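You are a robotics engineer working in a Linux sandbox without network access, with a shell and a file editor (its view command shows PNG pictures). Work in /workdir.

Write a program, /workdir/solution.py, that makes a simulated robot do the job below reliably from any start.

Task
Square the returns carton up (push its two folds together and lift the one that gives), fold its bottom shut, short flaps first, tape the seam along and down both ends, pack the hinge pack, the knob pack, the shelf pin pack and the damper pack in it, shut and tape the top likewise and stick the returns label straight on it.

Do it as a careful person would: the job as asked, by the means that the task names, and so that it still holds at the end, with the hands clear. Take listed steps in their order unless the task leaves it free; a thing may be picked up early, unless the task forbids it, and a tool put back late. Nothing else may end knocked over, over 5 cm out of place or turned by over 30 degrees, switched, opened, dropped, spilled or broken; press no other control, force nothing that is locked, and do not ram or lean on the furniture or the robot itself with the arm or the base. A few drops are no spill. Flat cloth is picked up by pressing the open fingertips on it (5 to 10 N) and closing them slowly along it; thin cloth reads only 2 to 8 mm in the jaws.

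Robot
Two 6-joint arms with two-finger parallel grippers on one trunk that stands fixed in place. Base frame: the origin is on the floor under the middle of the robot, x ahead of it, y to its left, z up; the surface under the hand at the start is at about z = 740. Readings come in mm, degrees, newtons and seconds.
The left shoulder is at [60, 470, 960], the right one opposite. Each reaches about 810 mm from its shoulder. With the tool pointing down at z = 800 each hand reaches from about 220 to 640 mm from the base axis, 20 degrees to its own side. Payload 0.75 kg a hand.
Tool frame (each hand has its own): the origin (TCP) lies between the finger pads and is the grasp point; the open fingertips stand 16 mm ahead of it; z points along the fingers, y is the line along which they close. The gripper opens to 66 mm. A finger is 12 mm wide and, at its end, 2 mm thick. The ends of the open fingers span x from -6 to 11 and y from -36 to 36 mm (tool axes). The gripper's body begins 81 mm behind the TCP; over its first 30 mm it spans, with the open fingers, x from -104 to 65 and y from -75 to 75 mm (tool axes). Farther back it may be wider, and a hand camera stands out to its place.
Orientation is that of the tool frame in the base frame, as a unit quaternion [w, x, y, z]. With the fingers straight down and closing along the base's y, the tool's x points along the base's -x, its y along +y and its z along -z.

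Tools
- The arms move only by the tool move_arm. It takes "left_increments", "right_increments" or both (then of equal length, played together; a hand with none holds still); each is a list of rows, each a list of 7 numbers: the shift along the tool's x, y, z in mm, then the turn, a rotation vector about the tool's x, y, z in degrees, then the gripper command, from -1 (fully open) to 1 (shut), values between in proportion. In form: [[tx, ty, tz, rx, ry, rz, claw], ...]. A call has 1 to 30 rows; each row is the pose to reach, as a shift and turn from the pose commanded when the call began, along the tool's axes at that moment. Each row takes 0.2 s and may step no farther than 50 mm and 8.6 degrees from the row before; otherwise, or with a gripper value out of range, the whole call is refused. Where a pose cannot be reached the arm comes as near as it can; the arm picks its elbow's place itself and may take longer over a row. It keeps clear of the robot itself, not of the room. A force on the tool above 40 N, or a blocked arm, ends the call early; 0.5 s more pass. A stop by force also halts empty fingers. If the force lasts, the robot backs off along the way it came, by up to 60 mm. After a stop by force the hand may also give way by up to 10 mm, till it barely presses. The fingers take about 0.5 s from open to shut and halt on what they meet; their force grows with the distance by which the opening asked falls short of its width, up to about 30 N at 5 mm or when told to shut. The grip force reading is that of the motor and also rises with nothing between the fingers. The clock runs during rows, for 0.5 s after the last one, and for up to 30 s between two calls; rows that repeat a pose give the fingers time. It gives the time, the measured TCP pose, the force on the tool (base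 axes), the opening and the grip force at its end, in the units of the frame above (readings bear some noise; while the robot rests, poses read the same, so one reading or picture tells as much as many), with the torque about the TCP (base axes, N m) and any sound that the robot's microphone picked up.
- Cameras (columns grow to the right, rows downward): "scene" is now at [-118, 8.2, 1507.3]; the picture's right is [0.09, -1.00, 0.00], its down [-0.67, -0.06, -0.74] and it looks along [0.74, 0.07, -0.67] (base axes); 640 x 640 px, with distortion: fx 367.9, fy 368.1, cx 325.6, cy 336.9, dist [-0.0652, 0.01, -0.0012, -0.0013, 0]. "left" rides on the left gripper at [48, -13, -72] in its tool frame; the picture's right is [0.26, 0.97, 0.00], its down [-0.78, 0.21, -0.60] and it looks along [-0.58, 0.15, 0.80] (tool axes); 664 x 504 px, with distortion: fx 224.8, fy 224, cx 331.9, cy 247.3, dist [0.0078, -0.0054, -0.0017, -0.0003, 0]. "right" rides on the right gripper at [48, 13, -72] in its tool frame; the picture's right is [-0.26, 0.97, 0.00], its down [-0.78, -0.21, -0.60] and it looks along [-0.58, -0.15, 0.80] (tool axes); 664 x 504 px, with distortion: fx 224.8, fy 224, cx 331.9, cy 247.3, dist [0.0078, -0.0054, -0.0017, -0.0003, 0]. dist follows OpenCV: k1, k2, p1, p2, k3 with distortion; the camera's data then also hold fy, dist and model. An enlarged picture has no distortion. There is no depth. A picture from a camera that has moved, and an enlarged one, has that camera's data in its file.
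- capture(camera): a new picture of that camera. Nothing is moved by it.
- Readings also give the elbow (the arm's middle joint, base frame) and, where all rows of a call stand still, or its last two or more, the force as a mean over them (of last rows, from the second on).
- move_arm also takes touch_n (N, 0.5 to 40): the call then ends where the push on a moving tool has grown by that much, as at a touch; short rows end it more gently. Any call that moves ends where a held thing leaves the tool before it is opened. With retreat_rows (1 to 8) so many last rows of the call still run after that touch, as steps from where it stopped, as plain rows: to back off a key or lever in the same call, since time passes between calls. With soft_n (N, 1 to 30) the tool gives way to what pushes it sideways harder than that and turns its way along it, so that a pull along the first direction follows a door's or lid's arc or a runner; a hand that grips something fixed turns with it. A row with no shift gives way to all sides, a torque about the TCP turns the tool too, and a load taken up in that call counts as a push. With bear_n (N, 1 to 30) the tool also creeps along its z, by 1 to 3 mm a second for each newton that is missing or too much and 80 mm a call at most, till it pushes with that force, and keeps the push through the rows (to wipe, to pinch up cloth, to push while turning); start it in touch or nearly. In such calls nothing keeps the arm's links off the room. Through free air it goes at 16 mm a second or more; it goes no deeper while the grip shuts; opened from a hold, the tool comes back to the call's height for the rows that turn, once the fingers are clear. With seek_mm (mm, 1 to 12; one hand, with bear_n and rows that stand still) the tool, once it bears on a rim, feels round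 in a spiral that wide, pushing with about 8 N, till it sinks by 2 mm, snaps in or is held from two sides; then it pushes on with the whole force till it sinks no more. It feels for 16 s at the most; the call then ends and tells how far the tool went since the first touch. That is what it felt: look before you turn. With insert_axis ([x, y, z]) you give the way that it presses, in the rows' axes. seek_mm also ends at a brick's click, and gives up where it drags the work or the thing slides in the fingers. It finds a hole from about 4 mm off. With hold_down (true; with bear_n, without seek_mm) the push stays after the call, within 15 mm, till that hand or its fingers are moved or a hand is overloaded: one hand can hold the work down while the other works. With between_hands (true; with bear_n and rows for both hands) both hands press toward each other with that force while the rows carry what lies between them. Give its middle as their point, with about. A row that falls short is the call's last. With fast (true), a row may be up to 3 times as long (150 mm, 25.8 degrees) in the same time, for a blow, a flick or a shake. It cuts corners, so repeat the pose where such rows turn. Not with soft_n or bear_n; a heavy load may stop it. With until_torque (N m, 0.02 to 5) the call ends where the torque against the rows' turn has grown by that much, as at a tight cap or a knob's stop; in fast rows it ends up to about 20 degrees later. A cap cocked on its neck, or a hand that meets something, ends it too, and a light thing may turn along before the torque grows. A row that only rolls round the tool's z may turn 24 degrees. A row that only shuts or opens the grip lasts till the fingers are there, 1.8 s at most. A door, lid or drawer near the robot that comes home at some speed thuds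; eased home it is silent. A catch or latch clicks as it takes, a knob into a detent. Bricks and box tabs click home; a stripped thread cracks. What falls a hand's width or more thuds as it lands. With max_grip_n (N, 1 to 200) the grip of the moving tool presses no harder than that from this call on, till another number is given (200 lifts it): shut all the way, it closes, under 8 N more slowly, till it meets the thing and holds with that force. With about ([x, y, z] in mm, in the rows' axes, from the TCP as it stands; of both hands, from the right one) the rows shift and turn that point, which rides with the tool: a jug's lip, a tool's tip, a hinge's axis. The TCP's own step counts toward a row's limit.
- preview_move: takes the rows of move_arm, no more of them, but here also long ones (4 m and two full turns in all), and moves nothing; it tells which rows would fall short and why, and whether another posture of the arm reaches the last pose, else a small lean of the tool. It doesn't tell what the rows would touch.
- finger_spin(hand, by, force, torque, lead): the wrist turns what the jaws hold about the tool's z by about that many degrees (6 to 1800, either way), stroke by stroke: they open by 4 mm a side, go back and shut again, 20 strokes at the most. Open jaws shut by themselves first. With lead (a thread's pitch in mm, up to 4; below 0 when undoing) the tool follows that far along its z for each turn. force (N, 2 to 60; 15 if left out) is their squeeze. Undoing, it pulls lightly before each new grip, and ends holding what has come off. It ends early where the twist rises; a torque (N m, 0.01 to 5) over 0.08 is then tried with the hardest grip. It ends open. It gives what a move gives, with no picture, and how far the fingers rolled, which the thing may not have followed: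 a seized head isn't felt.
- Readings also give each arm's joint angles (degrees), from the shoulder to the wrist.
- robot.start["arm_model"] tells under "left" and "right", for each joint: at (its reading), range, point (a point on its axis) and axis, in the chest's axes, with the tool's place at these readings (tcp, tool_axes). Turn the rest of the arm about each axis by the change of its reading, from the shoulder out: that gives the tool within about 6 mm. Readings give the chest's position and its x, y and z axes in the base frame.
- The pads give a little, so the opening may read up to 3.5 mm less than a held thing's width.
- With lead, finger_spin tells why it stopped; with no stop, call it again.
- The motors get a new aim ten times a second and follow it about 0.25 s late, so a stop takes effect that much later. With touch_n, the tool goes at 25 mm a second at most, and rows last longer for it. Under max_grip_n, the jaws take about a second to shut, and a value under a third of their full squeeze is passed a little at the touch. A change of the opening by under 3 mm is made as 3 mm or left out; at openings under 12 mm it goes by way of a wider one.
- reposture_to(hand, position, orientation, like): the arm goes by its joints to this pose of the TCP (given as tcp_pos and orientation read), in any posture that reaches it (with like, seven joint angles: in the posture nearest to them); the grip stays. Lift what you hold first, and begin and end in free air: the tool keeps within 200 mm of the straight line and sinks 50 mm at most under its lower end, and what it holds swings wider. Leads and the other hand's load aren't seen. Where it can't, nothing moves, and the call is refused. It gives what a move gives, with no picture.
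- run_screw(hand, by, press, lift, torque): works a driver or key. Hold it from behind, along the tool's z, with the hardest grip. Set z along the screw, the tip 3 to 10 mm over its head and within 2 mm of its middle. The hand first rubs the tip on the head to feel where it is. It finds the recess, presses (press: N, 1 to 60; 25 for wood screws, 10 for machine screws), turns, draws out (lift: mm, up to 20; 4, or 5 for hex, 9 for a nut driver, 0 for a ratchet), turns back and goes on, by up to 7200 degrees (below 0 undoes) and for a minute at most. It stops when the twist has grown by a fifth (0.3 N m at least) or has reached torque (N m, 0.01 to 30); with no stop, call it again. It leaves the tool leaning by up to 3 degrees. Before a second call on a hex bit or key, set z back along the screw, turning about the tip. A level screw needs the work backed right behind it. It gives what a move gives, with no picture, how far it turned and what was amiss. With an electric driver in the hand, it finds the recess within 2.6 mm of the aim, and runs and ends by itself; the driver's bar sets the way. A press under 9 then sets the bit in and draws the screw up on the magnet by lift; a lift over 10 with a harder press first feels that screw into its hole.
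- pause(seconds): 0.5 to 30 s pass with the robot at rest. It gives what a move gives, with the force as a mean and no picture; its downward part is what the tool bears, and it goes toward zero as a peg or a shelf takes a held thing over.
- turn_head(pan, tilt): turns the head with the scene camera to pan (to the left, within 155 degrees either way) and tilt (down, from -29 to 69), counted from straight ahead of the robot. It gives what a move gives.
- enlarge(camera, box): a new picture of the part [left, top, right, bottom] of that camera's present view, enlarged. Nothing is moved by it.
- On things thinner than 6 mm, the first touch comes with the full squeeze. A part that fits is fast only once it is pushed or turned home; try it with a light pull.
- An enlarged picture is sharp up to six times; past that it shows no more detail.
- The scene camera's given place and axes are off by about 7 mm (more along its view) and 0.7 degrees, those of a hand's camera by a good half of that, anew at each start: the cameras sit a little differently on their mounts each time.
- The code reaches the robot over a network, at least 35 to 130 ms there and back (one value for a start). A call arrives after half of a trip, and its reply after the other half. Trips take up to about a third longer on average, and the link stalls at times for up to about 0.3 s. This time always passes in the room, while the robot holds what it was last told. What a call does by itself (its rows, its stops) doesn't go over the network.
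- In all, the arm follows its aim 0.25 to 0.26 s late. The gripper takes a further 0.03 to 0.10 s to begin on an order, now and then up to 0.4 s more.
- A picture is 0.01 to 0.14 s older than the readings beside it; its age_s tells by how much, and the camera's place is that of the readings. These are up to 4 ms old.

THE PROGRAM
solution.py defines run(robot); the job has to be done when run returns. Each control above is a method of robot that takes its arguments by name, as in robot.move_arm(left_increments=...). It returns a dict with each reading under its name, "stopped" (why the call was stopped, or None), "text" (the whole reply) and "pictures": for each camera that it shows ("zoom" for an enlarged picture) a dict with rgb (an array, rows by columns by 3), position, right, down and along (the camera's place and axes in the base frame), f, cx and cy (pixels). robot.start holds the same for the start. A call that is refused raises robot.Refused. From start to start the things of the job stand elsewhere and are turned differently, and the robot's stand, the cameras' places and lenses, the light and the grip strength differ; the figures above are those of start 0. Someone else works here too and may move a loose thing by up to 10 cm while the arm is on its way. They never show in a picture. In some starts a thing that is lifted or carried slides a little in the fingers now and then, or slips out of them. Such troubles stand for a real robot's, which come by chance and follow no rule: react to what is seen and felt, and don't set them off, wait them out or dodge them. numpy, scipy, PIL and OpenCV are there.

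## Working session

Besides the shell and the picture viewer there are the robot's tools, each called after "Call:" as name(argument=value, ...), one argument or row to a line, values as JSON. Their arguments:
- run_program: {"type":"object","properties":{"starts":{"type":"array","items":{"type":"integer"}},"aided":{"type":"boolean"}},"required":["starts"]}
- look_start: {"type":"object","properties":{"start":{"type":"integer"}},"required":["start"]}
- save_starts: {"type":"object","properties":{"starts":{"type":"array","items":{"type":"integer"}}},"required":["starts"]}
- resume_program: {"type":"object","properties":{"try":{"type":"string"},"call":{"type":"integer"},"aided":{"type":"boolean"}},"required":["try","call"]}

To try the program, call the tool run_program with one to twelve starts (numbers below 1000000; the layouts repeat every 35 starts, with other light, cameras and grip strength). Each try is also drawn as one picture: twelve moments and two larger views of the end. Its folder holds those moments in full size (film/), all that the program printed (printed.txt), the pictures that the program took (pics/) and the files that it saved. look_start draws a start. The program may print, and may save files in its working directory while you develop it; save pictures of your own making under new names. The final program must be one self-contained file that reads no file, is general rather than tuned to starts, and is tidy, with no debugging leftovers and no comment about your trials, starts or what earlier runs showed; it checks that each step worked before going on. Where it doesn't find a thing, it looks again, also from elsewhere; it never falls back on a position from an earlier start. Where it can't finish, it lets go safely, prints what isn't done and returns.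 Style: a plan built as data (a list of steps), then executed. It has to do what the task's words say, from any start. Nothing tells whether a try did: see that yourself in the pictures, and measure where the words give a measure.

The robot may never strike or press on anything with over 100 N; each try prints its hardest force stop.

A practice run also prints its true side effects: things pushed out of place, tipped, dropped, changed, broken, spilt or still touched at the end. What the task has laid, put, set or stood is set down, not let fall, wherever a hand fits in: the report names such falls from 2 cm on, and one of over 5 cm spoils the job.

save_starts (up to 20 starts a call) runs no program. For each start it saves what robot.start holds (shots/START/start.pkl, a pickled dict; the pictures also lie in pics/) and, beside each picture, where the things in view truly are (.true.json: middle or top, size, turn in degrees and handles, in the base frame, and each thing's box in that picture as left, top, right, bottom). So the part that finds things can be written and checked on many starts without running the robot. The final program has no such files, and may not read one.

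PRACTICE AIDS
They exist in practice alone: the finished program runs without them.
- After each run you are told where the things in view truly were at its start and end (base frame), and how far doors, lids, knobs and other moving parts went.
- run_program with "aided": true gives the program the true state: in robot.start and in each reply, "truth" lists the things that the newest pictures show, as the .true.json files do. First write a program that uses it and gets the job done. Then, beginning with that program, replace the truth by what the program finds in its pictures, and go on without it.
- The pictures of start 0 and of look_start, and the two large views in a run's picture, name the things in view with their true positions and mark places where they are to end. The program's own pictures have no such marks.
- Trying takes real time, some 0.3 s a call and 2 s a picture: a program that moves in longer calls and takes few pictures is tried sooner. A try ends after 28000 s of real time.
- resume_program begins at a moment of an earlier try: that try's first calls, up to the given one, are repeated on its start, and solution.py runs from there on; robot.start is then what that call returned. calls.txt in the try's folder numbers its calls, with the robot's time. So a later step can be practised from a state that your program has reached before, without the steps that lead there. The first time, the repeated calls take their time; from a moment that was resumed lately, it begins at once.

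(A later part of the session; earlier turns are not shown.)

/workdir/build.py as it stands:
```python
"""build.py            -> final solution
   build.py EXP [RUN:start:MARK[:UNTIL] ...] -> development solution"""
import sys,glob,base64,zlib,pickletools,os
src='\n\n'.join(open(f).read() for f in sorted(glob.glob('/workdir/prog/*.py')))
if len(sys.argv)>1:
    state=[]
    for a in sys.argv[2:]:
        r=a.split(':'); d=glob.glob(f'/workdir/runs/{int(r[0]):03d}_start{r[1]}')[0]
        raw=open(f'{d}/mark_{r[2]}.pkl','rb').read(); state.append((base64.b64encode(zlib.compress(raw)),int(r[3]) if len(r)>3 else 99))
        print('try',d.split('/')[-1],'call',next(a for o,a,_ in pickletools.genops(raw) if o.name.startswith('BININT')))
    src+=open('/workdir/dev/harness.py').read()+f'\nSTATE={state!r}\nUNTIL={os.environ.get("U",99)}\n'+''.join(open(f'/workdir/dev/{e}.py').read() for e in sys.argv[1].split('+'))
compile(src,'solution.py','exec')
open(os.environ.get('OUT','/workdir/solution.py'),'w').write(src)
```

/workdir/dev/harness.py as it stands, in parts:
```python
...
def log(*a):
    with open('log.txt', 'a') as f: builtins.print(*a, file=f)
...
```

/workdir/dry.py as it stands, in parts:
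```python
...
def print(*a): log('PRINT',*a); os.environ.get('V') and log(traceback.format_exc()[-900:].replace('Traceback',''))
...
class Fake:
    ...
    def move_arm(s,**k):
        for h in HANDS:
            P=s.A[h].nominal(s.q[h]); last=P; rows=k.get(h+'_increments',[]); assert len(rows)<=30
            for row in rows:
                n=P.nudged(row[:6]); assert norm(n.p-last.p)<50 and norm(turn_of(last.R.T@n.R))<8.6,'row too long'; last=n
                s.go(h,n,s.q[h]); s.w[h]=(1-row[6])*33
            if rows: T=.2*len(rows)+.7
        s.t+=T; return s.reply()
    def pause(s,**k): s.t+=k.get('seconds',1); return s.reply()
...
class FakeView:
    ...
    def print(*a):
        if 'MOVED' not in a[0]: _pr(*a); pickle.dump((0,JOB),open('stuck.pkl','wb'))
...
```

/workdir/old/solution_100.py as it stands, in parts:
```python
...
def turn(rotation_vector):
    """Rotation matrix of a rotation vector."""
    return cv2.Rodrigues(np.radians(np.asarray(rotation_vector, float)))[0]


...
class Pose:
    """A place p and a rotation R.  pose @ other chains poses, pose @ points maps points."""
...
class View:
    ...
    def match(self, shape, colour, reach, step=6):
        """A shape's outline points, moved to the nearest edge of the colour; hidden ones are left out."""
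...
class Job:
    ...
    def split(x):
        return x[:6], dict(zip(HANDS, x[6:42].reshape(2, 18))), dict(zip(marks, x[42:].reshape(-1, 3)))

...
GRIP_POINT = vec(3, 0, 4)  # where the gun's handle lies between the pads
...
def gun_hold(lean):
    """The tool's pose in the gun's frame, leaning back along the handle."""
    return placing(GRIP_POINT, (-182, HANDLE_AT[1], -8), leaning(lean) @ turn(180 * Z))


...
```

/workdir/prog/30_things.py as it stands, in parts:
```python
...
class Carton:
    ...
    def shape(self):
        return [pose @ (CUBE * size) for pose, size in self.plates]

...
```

```bash
cd /workdir && cat dev/harness.py; cat dev/p.py; ls runs | tail -5
```

```text
# ======================================================= development harness
import base64, builtins, json, os, pickle, sys, time, traceback, types, zlib
from PIL import Image
np.set_printoptions(precision=1, suppress=True, linewidth=220)
_mod = types.ModuleType('sol'); sys.modules['sol'] = _mod
for _n, _c in list(globals().items()):
    if isinstance(_c, type) and _c.__module__ == Pose.__module__ and _n != 'Pose':
        _c.__module__ = 'sol'; setattr(_mod, _n, _c)
Pose.__module__ = 'sol'; _mod.Pose = Pose
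Rig.__getstate__ = lambda s: {k: v for k, v in s.__dict__.items() if k != 'robot'}
View.__getstate__ = lambda s: {**{k: v for k, v in s.__dict__.items() if k in ('told', 'pose', 'lens', 'distortion', 'balance')}, 'value': np.zeros((len(s.value), 0))}
Rig.heard = ''; Rig.reserve = 10; Job.gun_home = None; Job.pile_heights = {'hinge pack': 38, 'knob pack': 36}
def log(*a):
    with open('log.txt', 'a') as f: builtins.print(*a, file=f)
class Spy:
    def __init__(s, robot, n=0):
        s.robot, s.n, s.start, s.Refused, s.t = robot, n, robot.start, robot.Refused, robot.start.get('t', 0)
        s.truth = {t['name']: t for t in robot.start.get('truth', [])}; s.picture = None; s.keep = False; s.fresh = []
    def __getattr__(s, name):
        def call(**k):
            s.n += 1
            try: r = getattr(s.robot, name)(**k)
            except s.robot.Refused as e:
                log(f'#{s.n} REFUSED {name}: {str(e)[:200]}'); raise
            s.t = r.get('t', s.t)
            if 'truth' in r: s.truth = {**s.truth, **{t['name']: t for t in r['truth']}}; s.fresh = [t['name'] for t in r['truth']]
            extra = [l for l in r['text'].split('\n') if l.strip() and not l.startswith(('t:', 'left_', 'right_', 'chest', 'head pan', 'right joints', 'left joints', 'stops so far'))]
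            if extra and name not in ('capture', 'enlarge', 'turn_head'): log(f'#{s.n} {name}:', *[e[:200] for e in extra])
            for p in (r.get('pictures') or {}).values(): s.picture = p
            with open('calls.pkl', 'ab') as f: pickle.dump((s.n, name, k, {a: b for a, b in r.items() if a != 'pictures' or s.keep}), f)
            return r
        return call
def true_carton(T):
    """pose (z toward the carton's top) and corner angle"""
    g = lambda n: T.get('returns carton' + n)
    pts = {}
    for w, d in (('front', (0, -1)), ('back', (0, 1)), ('left', (-1, 0)), ('right', (1, 0))):
        for e, u in (('top', 1), ('bottom', -1)):
            if g(f' {w} {e} flap'): pts[(d[0] * 121.8, d[1] * 86.8, u * (50.5 if d[1] else 46.9))] = g(f' {w} {e} flap')['pivot']
        t = g('' if w == 'front' else f' {w} wall')
        if t: pts[(d[0] * 121.8, d[1] * 86.8, 0)] = t['centre']
    if len(pts) < 4: return None
    A = np.array(list(pts)) * (-1, 1, 1); B = np.array(list(pts.values()), float)
    R = Rotation.align_vectors(B - B.mean(0), A - A.mean(0))[0].as_matrix()
    return Pose(B.mean(0) - R @ A.mean(0), R)
def tr(*names):
    T = SPY.truth
    log('    T', *[f"{''.join(w[:2] if w in('back',) else w[0] for w in k.split()[2:4])}={t['now']:.0f}" for k, t in sorted(T.items(), key=lambda kv: kv[0].split()[::-1]) if 'now' in t and abs(t['now']) > 2.5 and k in SPY.fresh and 'right wall' not in k and 'back wall' not in k],
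        *[f"| {k.split()[-2][:3]}{k.split()[-1][:3]} {np.array(t['centre']).astype(int)} y{t['yaw']:.0f} t{t['tilt']:.0f}" for k, t in T.items() if k in ('returns carton',) + names])
def st(note='', hands=HANDS):
    out = []
    for h in ([hands] if isinstance(hands, str) else hands):
        a = RIG.arms[h]
        out.append(f"{h[0]} {a.pose.p.round().astype(int)} e{(a.pose.p - a.target.p)} q{np.round(a.joints - a.goal, 1)} F{np.round(RIG.readings[h + '_ft_force']).astype(int)} w{RIG.width(h)}")
    log(f'#{SPY.n} t{SPY.t:.0f} {note}:', ' ; '.join(out))
def pic(name, at=None, span=500, camera='scene'):
    if at is not None and RIG.overview is None: RIG.look()
    v = RIG.look(camera, None if at is None else np.array(at, float), span)
    Image.fromarray(v.rgb).save(name + '.png'); pickle.dump((SPY.picture, v.pose, RIG.arms, SPY.truth), open(name + '.pkl', 'wb'))
    return v
def mark(name):
    os.makedirs('marks', exist_ok=True); pickle.dump((SPY.n, JOB), open(f'mark_{name}.pkl', 'wb')); log(f'== mark {name} #{SPY.n} t{SPY.t:.0f}')
_leg = Rig.leg
def _checked_leg(arm, state, waypoint):
    way = _leg(arm, state, waypoint); c, r = arm.balls(way[:, :6], None, NOTHING)
    for name, boxes in RIG.obstacles.items():
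        g = min([(box_distance(b, c) - r).min() for b in boxes], default=99)
        if g < (-7 if name == 'table' else 2) and name != 'carton' and name not in JOB.packed and not (name in LOOKS and norm((JOB.places[name] @ BULKS[name][-2 if name == 'tape gun' else 0][0]) - c[:, 0]).min() < (95 if name == 'label' else 70) and (name not in PACKS or arm.opening > 55 or arm.opening == 22)): log(f'    !! #{SPY.n + 1} {arm.name} near {name}: {g:.0f}'); os.environ.get('B') and log('ball', [np.unravel_index((box_distance(b, c) - r).argmin(), c.shape[:2])[1] for b in boxes], [(box_distance(b, c) - r).min().round() for b in boxes], arm.pose_at(way[-1, :6]).p)
    if strain(arm, way[-1, :6]) > 10.3: log(f'    !! #{SPY.n + 1} {arm.name} strain {strain(arm, way[-1, :6]):.1f}')
    return way
Rig.leg = staticmethod(_checked_leg)
_move = Rig.move
def _checked_move(s, *a, **k):
    out = _move(s, *a, **k); (c, r), (d, e) = *[a.balls(a.goal, None, NOTHING if a.load and not a.load[0] else None) for a in (s.left, s.right)],
    g = (norm(c[0][:, None] - d[0]) - r[:, None] - e).min()
    if g < 5: log(f'    !! #{SPY.n} arms {g:.0f} apart'); os.environ.get('B') and log(np.unravel_index((norm(c[0][:, None] - d[0]) - r[:, None] - e).argmin(), (len(r), len(e))), s.left.target.p, s.right.target.p)
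    return out
Rig.move = _checked_move
KNOWN = {'left': [.45, .4, -.35, -3.0, .45, -1.5, 0, -2, 1.7, .2, 0, -.45], 'right': [.4, -.35, .3, -1.9, 1.6, -1.3, 5.5, 1, -1.7, -.2, -.1, .4]}
def run(robot):
    global SPY, JOB, RIG, UNTIL
    if STATE and robot.start['t'] > 5:
        (n, JOB), UNTIL = min(((pickle.loads(zlib.decompress(base64.b64decode(a))), u) for a, u in STATE), key=lambda s: abs(s[0][1].rig.readings['t'] - robot.start['t']) + norm(np.subtract(s[0][1].rig.readings['left_tcp_pos'], robot.start['left_tcp_pos']))); SPY = Spy(robot, n); JOB.rig.robot = SPY; JOB.rig.read(robot.start)
    else:
        SPY = Spy(robot); JOB = Job(SPY)
    RIG = JOB.rig
    try: experiment(JOB, RIG)
    except Exception:
        log(traceback.format_exc()[-1500:])
        try: pic('fail'); tr()
        except Exception: pass
def strain(arm, q):
    places, ax, links = arm.chain(q)
    t = sum(w * np.cross(ax[1], places[k] + links[k] @ p - places[1])[2] for k, p, w in LINK_WEIGHTS) / 1000
    return -t + (arm.torques(q, -arm.load[0] * Z, arm.load[1])[1] if arm.load else 0)
def carton_truth(T, near=-60):
    P = true_carton(T)
    if P is None: return None
    a = T['returns carton left wall']['now'] if 'returns carton left wall' in T else T.get('returns carton right wall', {'now': 180 - T.get('returns carton back wall', {'now': 90})['now']})['now']
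    if abs(P.R[2, 2]) < .5 or P.p[2] < 780:
        b = T.get('returns carton back wall'); c = T.get('returns carton'); l = T.get('returns carton left wall')
        if c: e = turn(c['yaw'] * Z) @ X; p = np.array(c['centre']) + 85 * cos(a) * e
        elif b and l: e = unit((np.array(b['centre']) - l['centre']) * (1, 1, 0)); p = np.array(b['centre']) - 85 * cos(a) * e
        else: return None
        return Carton(Pose(p, axes(-np.cross(Z, e), x=e)), a)
    g = lambda w, e: T.get(f'returns carton {w} {e} flap', {})
    zs = {e: np.mean([g(w, e)['pivot'][2] for w in ('front', 'back', 'left', 'right') if g(w, e)] or [P.p[2]]) for e in ('top', 'bottom')}
    end = max(zs, key=zs.get); Q = Pose(P.p, turn((wrap(P.yaw - near, 180) + near) * Z)); fl = np.zeros(4)
    mid = lambda w: np.mean([np.array(q) for q in [g(w, 'top').get('pivot'), g(w, 'bottom').get('pivot'), T.get('returns carton' + ('' if w == 'front' else f' {w} wall'), {}).get('centre')] if q is not None] or [np.full(3, np.nan)], 0)
    d, f = mid('right') - mid('left'), mid('back') - mid('front'); corner = a if end == 'bottom' else 180 - a
    if np.isfinite(d).all(): Q = Pose((mid('right') + mid('left')) / 2, turn((wrap(angle_of(*d[:2]) - near, 180) + near) * Z))
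    elif np.isfinite(f).all(): Q = Pose((mid('back') + mid('front')) / 2, turn((wrap(angle_of(*f[:2]) - corner - near, 180) + near) * Z))
    for w in ('front', 'back', 'left', 'right'):
        if g(w, end): fl[int(round(angle_of(*(Q.inverse @ g(w, end)['pivot'])[:2]) / 90) + 1) % 4] = g(w, end)['now']
    out = Carton(Q, corner, fl, 0 if P.p[2] > 830 else 90); out.tilt = np.degrees(np.arccos(min(1, abs(P.R[2, 2])))); out.z = P.p[2]
    return out
def print(*a):
    log('PRINT', *a); builtins.print(*a)
    if sys.exc_info()[1] and not isinstance(sys.exc_info()[1], Trouble): log(traceback.format_exc()[-1500:])
def fresh(): return {k: SPY.truth[k] for k in getattr(SPY, 'fresh', [])}
def true_place(name, T):
    k = {'tape gun': 'red tape gun', 'label': 'returns label'}.get(name, name)
    if k not in T: return None
    P = Pose(T[k]['centre'], turn((T[k]['yaw'] + 90 * (name == 'label')) * Z))
    return P @ Pose((141.5, -50, 0)) if name == 'tape gun' else P
def brief(P): return f'({P.p[0]:.0f},{P.p[1]:.0f},{P.yaw:.0f})'
def delta(A, B): return f'err({A.p[0] - B.p[0]:.1f},{A.p[1] - B.p[1]:.1f},{wrap(A.yaw - B.yaw, 180):.1f})'
def ints(a): return ','.join(f'{x:.0f}' for x in a)
if 'DRY' not in globals():
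    _look = Rig.look
    def look(s, camera='scene', at=None, span=500):
        v = _look(s, camera, at, span); v.n = SPY.n
        ok, png = cv2.imencode('.png', v.rgb)
        with open('views.pkl', 'ab') as f: pickle.dump((SPY.n, camera, {**SPY.picture, 'rgb': png, 'balance': v.balance}, v.pose, {h: (a.joints, a.pose) for h, a in s.arms.items()}, fresh()), f)
        return v
    Rig.look = look
    _find = Job.find
    def find(s, name, *views):
        P = _find(s, name, *views); Q = true_place(name, SPY.truth)
        if s.rig.left.camera: log(f'  #{SPY.n} {name} {brief(P)}', Q and delta(P, Q) + '?' * (true_place(name, fresh()) is None))
        return P
    Job.find = find
    _see = Job.see_carton
    def see(s, *g, **k):
        n0 = SPY.n; g = g or (s.carton,)
        with open('sees.pkl', 'ab') as f: pickle.dump((n0, g, k.get('hands', ())), f)
        C = _see(s, *g, **k); Q = carton_truth(fresh(), C.pose.yaw) if fresh() else None
        if s.rig.left.camera: log(f'  #{SPY.n} carton {brief(C.pose)} c{C.corner:.0f} [{ints(C.upper)}]', Q and f'{delta(C.pose, Q.pose)} c{Q.corner:.0f} [{ints(Q.upper)}]' + (f' TILT {Q.tilt:.0f}' if getattr(Q, 'tilt', 0) > 2 else ''))
        return C
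    Job.see_carton = see
    _cal = calibrate
    def calibrate(job, *a):
        t = time.process_time(); _cal(job, *a); log(f'  cal {time.process_time() - t:.0f}s head', job.rig.head_error, *[f'\n   {h} {a.error} {a.camera.p}' for h, a in job.rig.arms.items()])
    _feel = feel_level
    def feel_level(rig, hand, pose):
        h = _feel(rig, hand, pose); log(f'  #{SPY.n} feel {hand} {h:.1f}'); return h
    _gun = see_gun_in_hand
    def see_gun_in_hand(job):
        _gun(job); h = job.held['right'][1]; d = gun_hold(48).inverse @ h; g = SPY.truth.get('red tape gun'); G = job.rig.right.pose @ h.inverse
        log(f'  #{SPY.n} hold', d.p, turn_of(d.R), 'w', job.rig.width('right'), *(('err', G @ vec(-141.5, 50, 0) - g['centre'], G @ vec(-235, 32, 0) - g['handles'][0]) if g else ()))
    _lab = see_label
    def see_label(job, near):
        P = _lab(job, near); Q = true_place('label', fresh()); log(f'  #{SPY.n} label', P and delta(P, near), 'true', P and Q and delta(P, Q)); return P
    _chk = Job.check_carton
    def chk(s):
        try: _chk(s)
        finally: a = s.rig.last_view.agreement(s.carton.shape, 'brown'); a < .86 and log(f'  #{SPY.n} agree {a:.2f}')
    Job.check_carton = chk
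    _mv = Rig.move
    def mv(s, *a, **k):
        h0 = len(s.heard); _mv(s, *a, **k); g = SPY.truth.get('red tape gun')
        if g and sys._getframe(1).f_code.co_name in ('stroke', 'run_gun') and s.right.effort.any() and 'right' in k:
            pose, hold = JOB.carton.pose, JOB.held['right'][1]; CT = carton_truth(SPY.truth if true_carton(fresh()) is None else fresh(), pose.yaw).pose; P = s.right.pose; G = pose.inverse @ P @ hold.inverse
            c, h = CT.inverse @ g['centre'] - G @ vec(-141.5, 50, 0), CT.inverse @ g['handles'][0] - G @ vec(-235, 32, 0)
            F, M = np.array(s.readings['right_ft_force']), np.array(s.readings['right_ft_torque'])
            f1 = (np.cross(P.p - s.right.shoulder, F) / 1000 + M)[2] / (np.cross((P @ hold.inverse).p - s.right.shoulder, pose.R[:, 0])[2] / 1000)
            log(f"    ~{SPY.n} read {ints(G.p)} true {ints(G.p + c + 1.5 * (c - h))} t{g['tilt']} Fz{F[2]:.0f} F1 {f1:.1f} w{s.width('right')} {s.heard[h0:]}")
    Rig.move = mv
def experiment(job, rig):
    for i, step in enumerate(PLAN):
        if getattr(job, 'step', 0) <= i < UNTIL:
            log(f'-{i} {step[0]} #{SPY.n} t{SPY.t:.0f}')
            pickle.dump((SPY.n, JOB), open(f'mark_{i}.pkl', 'wb'))
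            if not carry_out(job, *step): log('GAVE UP'); return
            job.step = i + 1
    pickle.dump((SPY.n, JOB), open(f'mark_{job.step}.pkl', 'wb')); log(f'END #{SPY.n} t{SPY.t:.0f}')
100_start315
100_start316
100_start317
100_start334
100_start338
```

```bash
cd /workdir && cat > solution.py <<'E'
import numpy as np
from PIL import Image
def run(robot):
    s = robot.start
    print({k: v for k, v in s.items() if k.startswith('right_') or k in ('t', 'stopped')})
    r = robot.enlarge(camera='scene', box=[380, 300, 640, 560]); Image.fromarray(r['pictures']['zoom']['rgb']).save('a.png')
    print([t for t in r.get('truth', []) if 'gun' in t['name']])
    r = robot.capture(camera='right'); Image.fromarray(r['pictures']['right']['rgb']).save('b.png')
    r = robot.capture(camera='scene'); Image.fromarray(r['pictures']['scene']['rgb']).save('c.png')
E
```

```text
(no output)
```

Call:
resume_program(
  try="100_start334",
  call=468,
  aided=true,
)

```text
start 334: the program ran to its end; ended at 1065 s after 3 calls; force stops 0; side effects: returns gun is still touched; picture: runs/101_start334/film.png
truly, at the start (base frame, mm): returns carton middle [382.0, -173.0, 742.0], turned -90.0 degrees; hinge pack middle [307.0, 34.0, 759.0], turned -55.0 degrees; returns carton inside top [337.0, -173.0, 828.0], turned -90.0 degrees; knob pack middle [241.0, 256.0, 758.0], turned 154.0 degrees; shelf pin pack middle [231.0, 162.0, 755.0], turned 65.0 degrees; damper pack middle [399.0, 33.0, 756.0], turned -100.0 degrees; returns label middle [495.0, 80.0, 815.0], turned -90.0 degrees; returns carton left wall middle [382.0, -138.0, 749.0], turned to 2.0 degrees (shut 90.0, open 0.0); returns carton left bottom flap middle [292.0, -138.0,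 749.0], turned to 0.0 degrees (shut 90.0, open 0.0); returns carton front bottom flap middle [288.0, -173.0, 742.0], turned to 0.0 degrees (shut 90.0, open 0.0); returns carton back wall middle [383.0, -343.0, 752.0], turned to 178.0 degrees (shut 90.0, open 0.0); returns carton left top flap middle [471.0, -137.0, 749.0], turned to 0.0 degrees (shut 90.0, open 0.0); returns carton front top flap middle [476.0, -172.0, 742.0], turned to 0.0 degrees (shut 90.0, open 0.0); returns carton back bottom flap middle [289.0, -343.0, 752.0], turned to 0.0 degrees (shut 90.0, open 0.0); returns carton back top flap middle [477.0, -342.0, 752.0], turned to 0.0 degrees (shut 90.0, open 0.0); label feeder middle [521.0, 80.0, 777.0], turned -90.0 degrees
truly, at the end (base frame, mm): returns carton middle [417.0, -69.0, 792.0], turned -35.0 degrees; hinge pack middle [332.0, -116.0, 766.0], turned -35.0 degrees; returns carton inside top [368.0, -140.0, 748.0], turned -35.0 degrees; knob pack middle [416.0, -177.0, 765.0], turned -35.0 degrees; shelf pin pack middle [339.0, -122.0, 800.0], turned -36.0 degrees; damper pack middle [412.0, -176.0, 799.0], turned 145.0 degrees; returns label middle [495.0, 80.0, 815.0], turned -90.0 degrees; red tape gun middle [369.0, -628.0, 836.0], turned 11.0 degrees; returns carton front top flap middle [392.0, -104.0, 843.0], turned to 90.3 degrees (shut 90.0, open 0.0); returns carton left top flap middle [306.0, -96.0, 839.0], turned to 90.0 degrees (shut 90.0, open 0.0); returns carton back top flap middle [348.0, -180.0, 843.0], turned to 90.2 degrees (shut 90.0, open 0.0); returns carton left wall middle [270.0, -73.0, 792.0], turned to 87.7 degrees (shut 90.0, open 0.0); returns carton front bottom flap middle [392.0, -104.0, 742.0],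 turned to 90.0 degrees (shut 90.0, open 0.0); returns carton left bottom flap middle [306.0, -96.0, 745.0], turned to 89.7 degrees (shut 90.0, open 0.0); label feeder middle [521.0, 80.0, 777.0], turned -90.0 degrees; returns carton right wall middle [470.0, -211.0, 792.0], turned to 87.7 degrees (shut 90.0, open 0.0)
truly, parts that move: returns carton left wall turns from 90 (shut) to 0 (open) degrees: 2 at the start, 2 to 118 on the way, 87.7 at the end; returns carton left bottom flap turns from 90 (shut) to 0 (open) degrees: 0 at the start, 0 to 103.6 on the way, 89.7 at the end; returns carton front bottom flap turns from 90 (shut) to 0 (open) degrees: 0 at the start, -1.5 to 90.3 on the way, 90 at the end; returns carton back wall turns from 90 (shut) to 0 (open) degrees: 178 at the start, 62 to 178 on the way, 92.3 at the end; returns carton left top flap turns from 90 (shut) to 0 (open) degrees: 0 at the start, 0 to 104.6 on the way, 90 at the end; returns carton front top flap turns from 90 (shut) to 0 (open) degrees: 0 at the start, -3.9 to 90.3 on the way, 90.3 at the end; returns carton back bottom flap turns from 90 (shut) to 0 (open) degrees: 0 at the start, -1.5 to 90.3 on the way, 90 at the end; returns carton back top flap turns from 90 (shut) to 0 (open) degrees: 0 at the start, -7.3 to 90.3 on the way, 90.2 at the end
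{'stopped': None, 't': 1063.9, 'right_tcp_pos': [322.6, -655.7, 871.4], 'right_orientation': [-0.018, 0.951, 0.101, 0.291], 'right_ft_force': [-0.7, -0.4, -1.4], 'right_ft_torque': [0.0, 0.23, 0.03], 'right_gripper_width': 21.7, 'right_grip_force': 32.6, 'right_joint angles': [-53.2, -0.9, 0.0, 139.1, 53.9, 38.0, 72.0], 'right_elbow': [93.0, -514.1, 1261.0]}
[{'name': 'red tape gun', 'centre': [369.0, -628.0, 836.0], 'size': [307.0, 125.0, 58.0], 'yaw': 11.0, 'tilt': 27, 'foot_top_z': [739.0, 933.0], 'handles': [[291.0, -661.0, 879.0]]}]
```

```bash
cd /workdir && python3 - <<'E'
import cv2,numpy as np
d='/workdir/runs/101_start334/'
ims=[cv2.imread(d+n) for n in('a.png','b.png')]+[cv2.imread('/workdir/runs/100_start334/pics/509_right.png')]
ims=[cv2.resize(i,(i.shape[1]*450//i.shape[0],450)) for i in ims]
cv2.imwrite('/workdir/my/m.png',np.hstack(ims))
E
```

```text
(no output)
```

View /workdir/my/m.png

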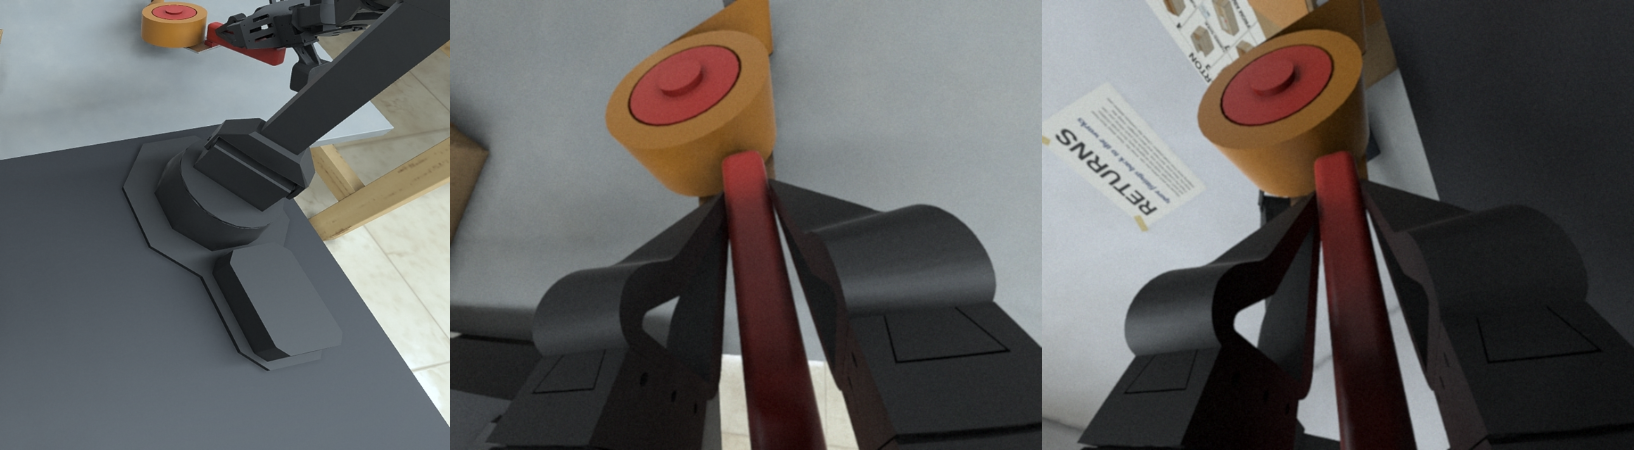

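```bash
cd /workdir && cat > solution.py <<'E'
import numpy as np
from PIL import Image
from scipy.spatial.transform import Rotation
def run(robot):
    r = robot.enlarge(camera='scene', box=[430, 250, 630, 450])
    R = Rotation.from_quat(np.roll(robot.start['right_orientation'], -1)).as_matrix()
    for k in range(12):
        d = R.T @ (0, 0, -10)
        r = robot.move_arm(right_increments=[[*d, 0, 0, 0, 1]])
        g = [t for t in r.get('truth', []) if 'gun' in t['name']]
        print(k, r['right_tcp_pos'], r['right_ft_force'], r['right_ft_torque'], r['right_gripper_width'], bool(r['stopped']), [[t[n] for n in ('centre', 'tilt', 'foot_top_z', 'handles')] for t in g])
        if k in (3, 6, 9) or r['stopped'] or k == 11:
            z = robot.enlarge(camera='scene', box=[430, 250, 630, 450]); Image.fromarray(z['pictures']['zoom']['rgb']).save(f'a{k}.png')
            z = robot.capture(camera='right'); Image.fromarray(z['pictures']['right']['rgb']).save(f'b{k}.png')
        if r['stopped']: break
E
```

```text
(no output)
```

Call:
resume_program(
  try="100_start334",
  call=468,
  aided=true,
)

```text
start 334: the program ran to its end; ended at 1074 s after 21 calls; force stops 0; side effects: none; picture: runs/102_start334/film.png
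truly, at the start (base frame, mm): returns carton middle [382.0, -173.0, 742.0], turned -90.0 degrees; hinge pack middle [307.0, 34.0, 759.0], turned -55.0 degrees; returns carton inside top [337.0, -173.0, 828.0], turned -90.0 degrees; knob pack middle [241.0, 256.0, 758.0], turned 154.0 degrees; shelf pin pack middle [231.0, 162.0, 755.0], turned 65.0 degrees; damper pack middle [399.0, 33.0, 756.0], turned -100.0 degrees; returns label middle [495.0, 80.0, 815.0], turned -90.0 degrees; returns carton left wall middle [382.0, -138.0, 749.0], turned to 2.0 degrees (shut 90.0, open 0.0); returns carton left bottom flap middle [292.0, -138.0, 749.0], turned to 0.0 degrees (shut 90.0, open 0.0); returns carton front bottom flap middle [288.0, -173.0, 742.0], turned to 0.0 degrees (shut 90.0, open 0.0); returns carton back wall middle [383.0, -343.0, 752.0], turned to 178.0 degrees (shut 90.0, open 0.0); returns carton left top flap middle [471.0, -137.0, 749.0], turned to 0.0 degrees (shut 90.0, open 0.0); returns carton front top flap middle [476.0, -172.0, 742.0], turned to 0.0 degrees (shut 90.0, open 0.0); returns carton back bottom flap middle [289.0, -343.0, 752.0], turned to 0.0 degrees (shut 90.0, open 0.0); returns carton back top flap middle [477.0, -342.0, 752.0], turned to 0.0 degrees (shut 90.0, open 0.0); label feeder middle [521.0, 80.0, 777.0], turned -90.0 degrees
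truly, at the end (base frame, mm): returns carton middle [417.0, -69.0, 792.0], turned -35.0 degrees; returns label middle [495.0, 80.0, 815.0], turned -90.0 degrees; returns carton front top flap middle [392.0, -104.0, 843.0], turned to 90.3 degrees (shut 90.0, open 0.0); returns carton left top flap middle [306.0, -96.0, 839.0], turned to 90.0 degrees (shut 90.0, open 0.0); red tape gun middle [299.0, -670.0, 769.0], turned 14.0 degrees; returns carton back top flap middle [348.0, -180.0, 843.0], turned to 90.2 degrees (shut 90.0, open 0.0); returns carton left wall middle [270.0, -73.0, 792.0], turned to 87.7 degrees (shut 90.0, open 0.0); returns carton right top flap middle [434.0, -188.0, 839.0], turned to 90.0 degrees (shut 90.0, open 0.0); label feeder middle [521.0, 80.0, 777.0], turned -90.0 degrees; returns carton right wall middle [470.0, -211.0, 792.0], turned to 87.7 degrees (shut 90.0, open 0.0); returns carton back wall middle [324.0, -215.0, 792.0], turned to 92.3 degrees (shut 90.0, open 0.0); returns carton back bottom flap middle [348.0, -180.0, 742.0], turned to 90.0 degrees (shut 90.0, open 0.0); carton leaflet middle [779.0, -250.0, 873.0], turned -90.0 degrees
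truly, parts that move: returns carton left wall turns from 90 (shut) to 0 (open) degrees: 2 at the start, 2 to 87.7 on the way, 87.7 at the end; returns carton left bottom flap turns from 90 (shut) to 0 (open) degrees: 0 at the start, 0 to 0 on the way, 0 at the end; returns carton front bottom flap turns from 90 (shut) to 0 (open) degrees: 0 at the start, 0 to 0 on the way, 0 at the end; returns carton back wall turns from 90 (shut) to 0 (open) degrees: 178 at the start, 92.3 to 178 on the way, 92.3 at the end; returns carton left top flap turns from 90 (shut) to 0 (open) degrees: 0 at the start, 0 to 90 on the way, 90 at the end; returns carton front top flap turns from 90 (shut) to 0 (open) degrees: 0 at the start, 0 to 90.3 on the way, 90.3 at the end; returns carton back bottom flap turns from 90 (shut) to 0 (open) degrees: 0 at the start, 0 to 90 on the way, 90 at the end; returns carton back top flap turns from 90 (shut) to 0 (open) degrees: 0 at the start, 0 to 90.2 on the way, 90.2 at the end
0 [334.0, -596.0, 1006.3] [0.0, -0.3, 2.3] [0.07, 0.13, 0.04] 0.0 False [[[299.0, -670.0, 769.0], 0, [740.0, 798.0], [[213.0, -710.0, 769.0]]]]
1 [334.2, -596.9, 996.5] [0.7, -0.1, 2.2] [0.08, 0.12, 0.07] 0.0 False [[[299.0, -670.0, 769.0], 0, [740.0, 798.0], [[213.0, -710.0, 769.0]]]]
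2 [334.4, -596.7, 986.6] [0.5, 0.4, 3.3] [0.05, 0.12, 0.07] 0.0 False [[[299.0, -670.0, 769.0], 0, [740.0, 798.0], [[213.0, -710.0, 769.0]]]]
3 [335.1, -597.1, 978.0] [-0.1, -1.1, 2.1] [0.07, 0.1, 0.07] 0.0 False [[[299.0, -670.0, 769.0], 0, [740.0, 798.0], [[213.0, -710.0, 769.0]]]]
4 [334.4, -596.7, 968.7] [-0.1, -0.2, 2.5] [0.04, 0.12, 0.1] 0.0 False [[[299.0, -670.0, 769.0], 0, [740.0, 798.0], [[213.0, -710.0, 769.0]]]]
5 [334.2, -595.9, 957.8] [0.3, -0.8, 3.1] [0.06, 0.12, 0.09] 0.0 False [[[299.0, -670.0, 769.0], 0, [740.0, 798.0], [[213.0, -710.0, 769.0]]]]
6 [334.9, -596.2, 948.3] [-0.2, -0.8, 2.8] [0.09, 0.11, 0.12] 0.0 False [[[299.0, -670.0, 769.0], 0, [740.0, 798.0], [[213.0, -710.0, 769.0]]]]
7 [334.3, -595.6, 937.8] [-0.3, -1.0, 2.5] [0.09, 0.09, 0.06] 0.0 False [[[299.0, -670.0, 769.0], 0, [740.0, 798.0], [[213.0, -710.0, 769.0]]]]
8 [334.7, -595.9, 927.8] [0.6, -0.1, 2.0] [0.09, 0.08, 0.12] 0.0 False [[[299.0, -670.0, 769.0], 0, [740.0, 798.0], [[213.0, -710.0, 769.0]]]]
9 [335.1, -595.3, 917.1] [-0.4, -0.9, 2.3] [0.09, 0.11, 0.09] 0.0 False [[[299.0, -670.0, 769.0], 0, [740.0, 798.0], [[213.0, -710.0, 769.0]]]]
10 [334.8, -595.5, 908.0] [0.9, -1.0, 2.1] [0.12, 0.08, 0.14] 0.0 False [[[299.0, -670.0, 769.0], 0, [740.0, 798.0], [[213.0, -710.0, 769.0]]]]
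11 [335.1, -595.5, 897.8] [0.8, 0.8, 3.0] [0.12, 0.09, 0.12] 0.0 False [[[299.0, -670.0, 769.0], 0, [740.0, 798.0], [[213.0, -710.0, 769.0]]]]
```

```bash
cd /workdir && tail -25 runs/102_start334/calls.txt | head -8; tail -6 runs/101_start334/calls.txt; cat > solution.py <<'E'
import numpy as np
from PIL import Image
from scipy.spatial.transform import Rotation
def show(k, r):
    g = [t for t in r.get('truth', []) if 'gun' in t['name']]
    print(k, r.get('t'), *[r.get('right_' + n) for n in ('tcp_pos', 'ft_force', 'gripper_width')], bool(r['stopped']), [[t[n] for n in ('centre', 'tilt', 'foot_top_z', 'handles')] for t in g])
def run(robot):
    show('start', robot.start)
    r = robot.enlarge(camera='scene', box=[430, 250, 630, 450]); show('enl', r)
    r = robot.pause(seconds=.5); show('pause', r)
    R = Rotation.from_quat(np.roll(robot.start['right_orientation'], -1)).as_matrix()
    d = R.T @ (0, 0, -10)
    r = robot.move_arm(right_increments=[[*d, 0, 0, 0, 1]]); show(0, r); print(r['text'][:300])
E
```

```text
465 1050.5 s move_arm
466 1052.3 s move_arm
467 1058.2 s move_arm
468 1062.4 s move_arm
469 1062.5 s enlarge
470 1063.2 s move_arm
471 1064.0 s move_arm
472 1064.8 s move_arm
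466 1052.3 s move_arm
467 1058.2 s move_arm
468 1063.9 s move_arm
469 1064.0 s enlarge
470 1064.3 s capture
471 1064.6 s capture
```

Call:
resume_program(
  try="100_start334",
  call=468,
  aided=true,
)

```text
start 334: the program ran to its end; ended at 1066 s after 3 calls; force stops 0; side effects: returns gun is still touched; picture: runs/103_start334/film.png
truly, at the start (base frame, mm): returns carton middle [382.0, -173.0, 742.0], turned -90.0 degrees; hinge pack middle [307.0, 34.0, 759.0], turned -55.0 degrees; returns carton inside top [337.0, -173.0, 828.0], turned -90.0 degrees; knob pack middle [241.0, 256.0, 758.0], turned 154.0 degrees; shelf pin pack middle [231.0, 162.0, 755.0], turned 65.0 degrees; damper pack middle [399.0, 33.0, 756.0], turned -100.0 degrees; returns label middle [495.0, 80.0, 815.0], turned -90.0 degrees; returns carton left wall middle [382.0, -138.0, 749.0], turned to 2.0 degrees (shut 90.0, open 0.0); returns carton left bottom flap middle [292.0, -138.0, 749.0], turned to 0.0 degrees (shut 90.0, open 0.0); returns carton front bottom flap middle [288.0, -173.0, 742.0], turned to 0.0 degrees (shut 90.0, open 0.0); returns carton back wall middle [383.0, -343.0, 752.0], turned to 178.0 degrees (shut 90.0, open 0.0); returns carton left top flap middle [471.0, -137.0, 749.0], turned to 0.0 degrees (shut 90.0, open 0.0); returns carton front top flap middle [476.0, -172.0, 742.0], turned to 0.0 degrees (shut 90.0, open 0.0); returns carton back bottom flap middle [289.0, -343.0, 752.0], turned to 0.0 degrees (shut 90.0, open 0.0); returns carton back top flap middle [477.0, -342.0, 752.0], turned to 0.0 degrees (shut 90.0, open 0.0); label feeder middle [521.0, 80.0, 777.0], turned -90.0 degrees
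truly, at the end (base frame, mm): returns carton middle [417.0, -69.0, 792.0], turned -35.0 degrees; returns label middle [495.0, 80.0, 815.0], turned -90.0 degrees; red tape gun middle [372.0, -630.0, 829.0], turned 10.0 degrees; returns carton front top flap middle [392.0, -104.0, 843.0], turned to 90.3 degrees (shut 90.0, open 0.0); returns carton left top flap middle [306.0, -96.0, 839.0], turned to 90.0 degrees (shut 90.0, open 0.0); returns carton back top flap middle [348.0, -180.0, 843.0], turned to 90.2 degrees (shut 90.0, open 0.0); returns carton left wall middle [270.0, -73.0, 792.0], turned to 87.7 degrees (shut 90.0, open 0.0); returns carton right top flap middle [434.0, -188.0, 839.0], turned to 90.0 degrees (shut 90.0, open 0.0); label feeder middle [521.0, 80.0, 777.0], turned -90.0 degrees; returns carton right wall middle [470.0, -211.0, 792.0], turned to 87.7 degrees (shut 90.0, open 0.0); returns carton back wall middle [324.0, -215.0, 792.0], turned to 92.3 degrees (shut 90.0, open 0.0); returns carton back bottom flap middle [348.0, -180.0, 742.0], turned to 90.0 degrees (shut 90.0, open 0.0); carton leaflet middle [779.0, -250.0, 873.0], turned -90.0 degrees
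truly, parts that move: returns carton left wall turns from 90 (shut) to 0 (open) degrees: 2 at the start, 2 to 87.7 on the way, 87.7 at the end; returns carton left bottom flap turns from 90 (shut) to 0 (open) degrees: 0 at the start, 0 to 0 on the way, 0 at the end; returns carton front bottom flap turns from 90 (shut) to 0 (open) degrees: 0 at the start, 0 to 0 on the way, 0 at the end; returns carton back wall turns from 90 (shut) to 0 (open) degrees: 178 at the start, 92.3 to 178 on the way, 92.3 at the end; returns carton left top flap turns from 90 (shut) to 0 (open) degrees: 0 at the start, 0 to 90 on the way, 90 at the end; returns carton front top flap turns from 90 (shut) to 0 (open) degrees: 0 at the start, 0 to 90.3 on the way, 90.3 at the end; returns carton back bottom flap turns from 90 (shut) to 0 (open) degrees: 0 at the start, 0 to 90 on the way, 90 at the end; returns carton back top flap turns from 90 (shut) to 0 (open) degrees: 0 at the start, 0 to 90.2 on the way, 90.2 at the end
start 1063.9 [322.6, -655.7, 871.4] [-0.7, -0.4, -1.4] 21.7 False [[[369.0, -628.0, 836.0], 27, [740.0, 933.0], [[291.0, -661.0, 879.0]]]]
enl None None None None False [[[369.0, -628.0, 836.0], 27, [739.0, 933.0], [[291.0, -661.0, 879.0]]]]
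pause 1065.0 [322.6, -655.7, 871.1] [-0.7, -0.4, -2.0] 21.7 False [[[369.0, -628.0, 836.0], 27, [739.0, 933.0], [[291.0, -661.0, 879.0]]]]
0 1065.8 [324.0, -656.9, 863.8] [0.0, -0.4, 1.6] 21.7 False [[[372.0, -630.0, 829.0], 26, [736.0, 923.0], [[292.0, -662.0, 870.0]]]]
t: 1065.8
left_tcp_pos: [392.4, -28.2, 919.2]
left_orientation: [-0.276, -0.632, 0.676, -0.26]
left_ft_force: [0.9, -1.0, -3.3]
left_ft_torque: [-0.1, -0.07, 0.13]
left_gripper_width: 0.0
left_grip_force: 26.0
left_joint angles: [46.4, 34.1, 0.0, 78.2, 47.0, 44.8, 104.8]
left_elbow: [209.9, 313.0, 1
```

```bash
cd /workdir && cp runs/102_start334/solution.py solution.py && echo ok
```

```text
ok
```

Call:
resume_program(
  try="100_start334",
  call=468,
  aided=true,
)

```text
start 334: the program ran to its end; ended at 1075 s after 20 calls; force stops 1, the hardest at 44 N; side effects: returns gun is still touched; picture: runs/104_start334/film.png
truly, at the start (base frame, mm): returns carton middle [382.0, -173.0, 742.0], turned -90.0 degrees; hinge pack middle [307.0, 34.0, 759.0], turned -55.0 degrees; returns carton inside top [337.0, -173.0, 828.0], turned -90.0 degrees; knob pack middle [241.0, 256.0, 758.0], turned 154.0 degrees; shelf pin pack middle [231.0, 162.0, 755.0], turned 65.0 degrees; damper pack middle [399.0, 33.0, 756.0], turned -100.0 degrees; returns label middle [495.0, 80.0, 815.0], turned -90.0 degrees; returns carton left wall middle [382.0, -138.0, 749.0], turned to 2.0 degrees (shut 90.0, open 0.0); returns carton left bottom flap middle [292.0, -138.0, 749.0], turned to 0.0 degrees (shut 90.0, open 0.0); returns carton front bottom flap middle [288.0, -173.0, 742.0], turned to 0.0 degrees (shut 90.0, open 0.0); returns carton back wall middle [383.0,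 -343.0, 752.0], turned to 178.0 degrees (shut 90.0, open 0.0); returns carton left top flap middle [471.0, -137.0, 749.0], turned to 0.0 degrees (shut 90.0, open 0.0); returns carton front top flap middle [476.0, -172.0, 742.0], turned to 0.0 degrees (shut 90.0, open 0.0); returns carton back bottom flap middle [289.0, -343.0, 752.0], turned to 0.0 degrees (shut 90.0, open 0.0); returns carton back top flap middle [477.0, -342.0, 752.0], turned to 0.0 degrees (shut 90.0, open 0.0); label feeder middle [521.0, 80.0, 777.0], turned -90.0 degrees
truly, at the end (base frame, mm): returns carton middle [417.0, -69.0, 792.0], turned -35.0 degrees; returns label middle [495.0, 80.0, 815.0], turned -90.0 degrees; red tape gun middle [385.0, -632.0, 769.0], turned 9.0 degrees; returns carton front top flap middle [392.0, -104.0, 843.0], turned to 90.3 degrees (shut 90.0, open 0.0); returns carton left top flap middle [306.0, -96.0, 839.0], turned to 90.0 degrees (shut 90.0, open 0.0); returns carton back top flap middle [348.0, -180.0, 843.0], turned to 90.2 degrees (shut 90.0, open 0.0); returns carton left wall middle [270.0, -73.0, 792.0], turned to 87.7 degrees (shut 90.0, open 0.0); returns carton right top flap middle [434.0, -188.0, 839.0], turned to 90.0 degrees (shut 90.0, open 0.0); label feeder middle [521.0, 80.0, 777.0], turned -90.0 degrees; returns carton right wall middle [470.0, -211.0, 792.0], turned to 87.7 degrees (shut 90.0, open 0.0); returns carton back wall middle [324.0, -215.0, 792.0], turned to 92.3 degrees (shut 90.0, open 0.0); carton leaflet middle [779.0, -250.0, 873.0], turned -90.0 degrees
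truly, parts that move: returns carton left wall turns from 90 (shut) to 0 (open) degrees: 2 at the start, 2 to 87.7 on the way, 87.7 at the end; returns carton left bottom flap turns from 90 (shut) to 0 (open) degrees: 0 at the start, 0 to 0 on the way, 0 at the end; returns carton front bottom flap turns from 90 (shut) to 0 (open) degrees: 0 at the start, 0 to 0 on the way, 0 at the end; returns carton back wall turns from 90 (shut) to 0 (open) degrees: 178 at the start, 92.3 to 178 on the way, 92.3 at the end; returns carton left top flap turns from 90 (shut) to 0 (open) degrees: 0 at the start, 0 to 90 on the way, 90 at the end; returns carton front top flap turns from 90 (shut) to 0 (open) degrees: 0 at the start, 0 to 90.3 on the way, 90.3 at the end; returns carton back bottom flap turns from 90 (shut) to 0 (open) degrees: 0 at the start, 0 to 90 on the way, 90 at the end; returns carton back top flap turns from 90 (shut) to 0 (open) degrees: 0 at the start, 0 to 90.2 on the way, 90.2 at the end
0 [324.3, -656.8, 863.6] [-1.0, -0.9, 1.6] [0.03, -0.16, 0.14] 21.7 False [[[372.0, -630.0, 829.0], 26, [736.0, 923.0], [[292.0, -662.0, 870.0]]]]
1 [324.1, -657.0, 853.0] [0.9, -0.9, 2.6] [0.05, -0.19, 0.16] 21.7 False [[[374.0, -630.0, 821.0], 22, [735.0, 907.0], [[291.0, -662.0, 857.0]]]]
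2 [324.5, -657.1, 843.3] [-0.6, -0.9, 2.2] [-0.03, -0.25, 0.16] 21.7 False [[[375.0, -631.0, 814.0], 19, [736.0, 892.0], [[291.0, -662.0, 844.0]]]]
3 [324.4, -657.0, 834.2] [-0.4, -1.0, 1.8] [-0.01, -0.37, 0.14] 21.7 False [[[377.0, -631.0, 807.0], 16, [736.0, 878.0], [[291.0, -662.0, 833.0]]]]
4 [324.0, -656.2, 825.3] [-0.6, -1.0, 2.1] [-0.05, -0.24, 0.1] 21.7 False [[[377.0, -630.0, 800.0], 13, [736.0, 864.0], [[290.0, -661.0, 822.0]]]]
5 [323.5, -655.5, 814.2] [-0.8, -1.5, 2.7] [0.01, -0.35, 0.11] 21.7 False [[[377.0, -630.0, 792.0], 10, [737.0, 847.0], [[289.0, -661.0, 808.0]]]]
6 [324.0, -655.4, 804.1] [0.0, -1.1, 1.1] [-0.03, -0.29, 0.13] 21.7 False [[[379.0, -629.0, 784.0], 7, [737.0, 832.0], [[290.0, -661.0, 795.0]]]]
7 [324.0, -655.2, 793.7] [-0.7, -0.2, 1.9] [0.01, -0.44, 0.11] 21.7 False [[[380.0, -629.0, 777.0], 4, [737.0, 816.0], [[290.0, -661.0, 782.0]]]]
8 [324.6, -655.1, 784.0] [-1.2, -0.9, 2.2] [0.28, -0.26, 0.16] 21.7 False [[[381.0, -629.0, 770.0], 1, [739.0, 800.0], [[291.0, -661.0, 770.0]]]]
9 [327.3, -656.6, 781.5] [-8.8, 6.0, 28.7] [0.27, 0.16, 0.14] 21.7 False [[[383.0, -631.0, 769.0], 0, [740.0, 798.0], [[293.0, -662.0, 769.0]]]]
10 [329.6, -656.9, 778.2] [2.2, -1.6, -1.7] [0.0, -0.09, 0.03] 21.7 True [[[385.0, -632.0, 769.0], 0, [740.0, 798.0], [[295.0, -664.0, 769.0]]]]
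```

```bash
cd /workdir && cp old/solution_100.py /tmp/sol100.py && python3 - <<'E'
import sys,glob,re,numpy as np
sys.path.insert(0,'/tmp'); from sol100 import *
np.set_printoptions(precision=1,suppress=True,linewidth=200)
rows=[]
for f in sorted(glob.glob('/workdir/runs/*/log.txt')):
    n=int(f.split('/')[-2][:3])
    if n<70: continue
    for l in open(f):
        m=re.match(r'\s+#(\d+) hold \[(.*?)\] \[(.*?)\] w ([\d.]+)',l)
        if m:
            h=gun_hold(48)@Pose(np.array(m[2].split(),float),turn(np.array(m[3].split(),float)))
            rows.append((n,int(f.split('start')[1].split('/')[0]),int(m[1]),*(h@GRIP_POINT),float(m[3].split()[1])))
R=np.array(rows); print(len(R), sorted(set(R[:,0].astype(int).tolist())))
print(np.percentile(R[:,3:],[0,1,5,25,50,75,95,99,100],axis=0))
print(R[np.argsort(-R[:,5])[:14]])
E
grep -n "def feel_level" -A16 /tmp/sol100.py; grep -n "^def pack(" -A40 /tmp/sol100.py; grep -n "^def pick_up\|^def take_pack\|^def pick" -A30 /tmp/sol100.py; U=1 python3 build.py p
```

```text
201 [71, 79, 80, 82, 95, 96, 97, 98, 99]
[[-199.9   28.9  -17.2   -4.5]
 [-196.4   29.   -15.3   -3.4]
 [-192.8   29.8  -14.6   -2.3]
 [-187.7   30.6  -12.7    0. ]
 [-185.6   30.9  -11.4    1.1]
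 [-183.8   31.5   -9.     2.7]
 [-181.1   32.1   -4.4    5. ]
 [-179.9   32.9   -3.8    5.6]
 [-179.6   33.4   -3.     5.8]]
[[  80.   219.   414.  -193.5   31.    -3.     5.6]
 [  80.   219.   421.  -196.2   30.9   -3.1    5.8]
 [  80.   225.   223.  -186.8   31.    -3.8    5. ]
 [  80.   219.   435.  -195.2   31.7   -3.8    5.6]
 [  80.   219.   201.  -192.8   31.2   -3.8    5.5]
 [  80.   225.   467.  -186.5   31.    -3.9    4.9]
 [  80.   219.   194.  -190.3   30.9   -3.9    5.2]
 [  80.   225.   230.  -188.3   31.3   -4.     5.2]
 [  80.   225.   213.  -186.2   31.    -4.2    5.2]
 [  80.   225.   474.  -188.1   31.2   -4.4    4.8]
 [  80.   225.   244.  -188.5   31.6   -4.4    5. ]
 [  80.   225.   457.  -185.7   31.1   -4.6    5.1]
 [  80.   219.   215.  -191.2   31.6   -5.     5.6]
 [  80.   225.   488.  -187.8   31.7   -5.1    4.7]]
1132:def feel_level(rig, hand, pose):
1133-    """By how much the fingertips are higher than in this pose when they rest on what is under them."""
1134-    for depth in (2.5, 5, 7.5, 10):
1135-        rig.move(speed=60, dwell=1, **{hand: pose - depth * Z})
1136-        height = (rig.arms[hand].pose @ TIP - pose @ TIP)[2]
1137-        if height > 1.8 - depth:
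1138-            return height
1139-    raise Trouble(f"the {hand} hand feels nothing under it")
1140-
1141-
1142-def drag(rig, opening, force, height=50, **ways):
1143-    """Slides a thing over the table under the fingertips of one or both hands; each goes from one pose to another."""
1144-    for hand in sorted(set(HANDS) - set(ways)):
1145-        rig.travel(hand, REST)
1146-    slides, exits = {}, {}
1147-    for hand, (touch, end) in ways.items():
1148-        rig.travel(hand, touch + height * Z, [touch, end], opening=opening)
1340:def pack(job, name):
1341-    """Sets a pack down in the carton, on its floor or on another pack."""
1342-    (along, under), height = PILES[name], PACKS[name][1][2]
1343-    seat = Pose((along, 0, 5 - HEIGHT / 2 + job.pile_heights.get(under, 0) + height / 2))
1344-    if not (job.again and is_in_carton(job, name)):
1345-        for _ in range(3):
1346-            carton = job.note_carton(shove(job, "bench").but(upper=0))  # its outline does not tell how the flaps lean
1347-            way = plan_carry(job, "left", name, [carton.pose @ seat], 178 - seat.p[2], tilts=(0, 12, 24))
1348-            if way:
1349-                break
1350-            park(job, [name])
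1351-        else:
1352-            raise Unreachable(f"there is no way to put the {name} in the carton")
1353-        height = carry(job, *way)
1354-        if not is_in_carton(job, name):
1355-            raise Trouble(f"the {name} is not to be seen in the carton")
1356-    job.packed[name], job.pile_heights[name] = seat, height
1357-
1358-
1359-# ------------------------------------------------------- erecting the carton
1360-
1361-NEAR, FAR = -1, 1  # the carton's long sides
1362-FOLDS = np.array([(0, 0, 0, 0), (0, 50, 0, 50), (0, 86, 42, 86), (42, 86, 42, 86), (52, 89, 52, 89),
1363-                  (90, 90, 90, 90)])  # the angles to which the flaps spring back after each stage of shutting them
1364-
1365-
1366-def from_end(end, pitch, roll=0):
1367-    """A tool that comes from one end of the carton, pointing down by `pitch`; with no roll its housing is below."""
1368-    up = vec(-end * sin(pitch), 0, cos(pitch))
1369-    return axes((-end * cos(pitch), 0, -sin(pitch)), x=up * cos(roll) - Y * sin(roll))
1370-
1371-
1372-class Squaring:
1373-    """Where the hands go to square a carton that lies on its front wall."""
1374-
1375-    def __init__(self, carton):
1376-        self.carton, self.along = carton, carton.pose.R[:, 0]
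1377-        fold = carton.pose.p - self.along * (LENGTH + WIDTH * cos(carton.corner)) / 2
1378-        self.base = Pose((*fold[:2], TABLE), turn(carton.pose.yaw * Z))
1379-        self.stop = self.base @ placing(TIP, -5 * X, leaning(23))  # the left hand at the fold that stays down
1380-
```

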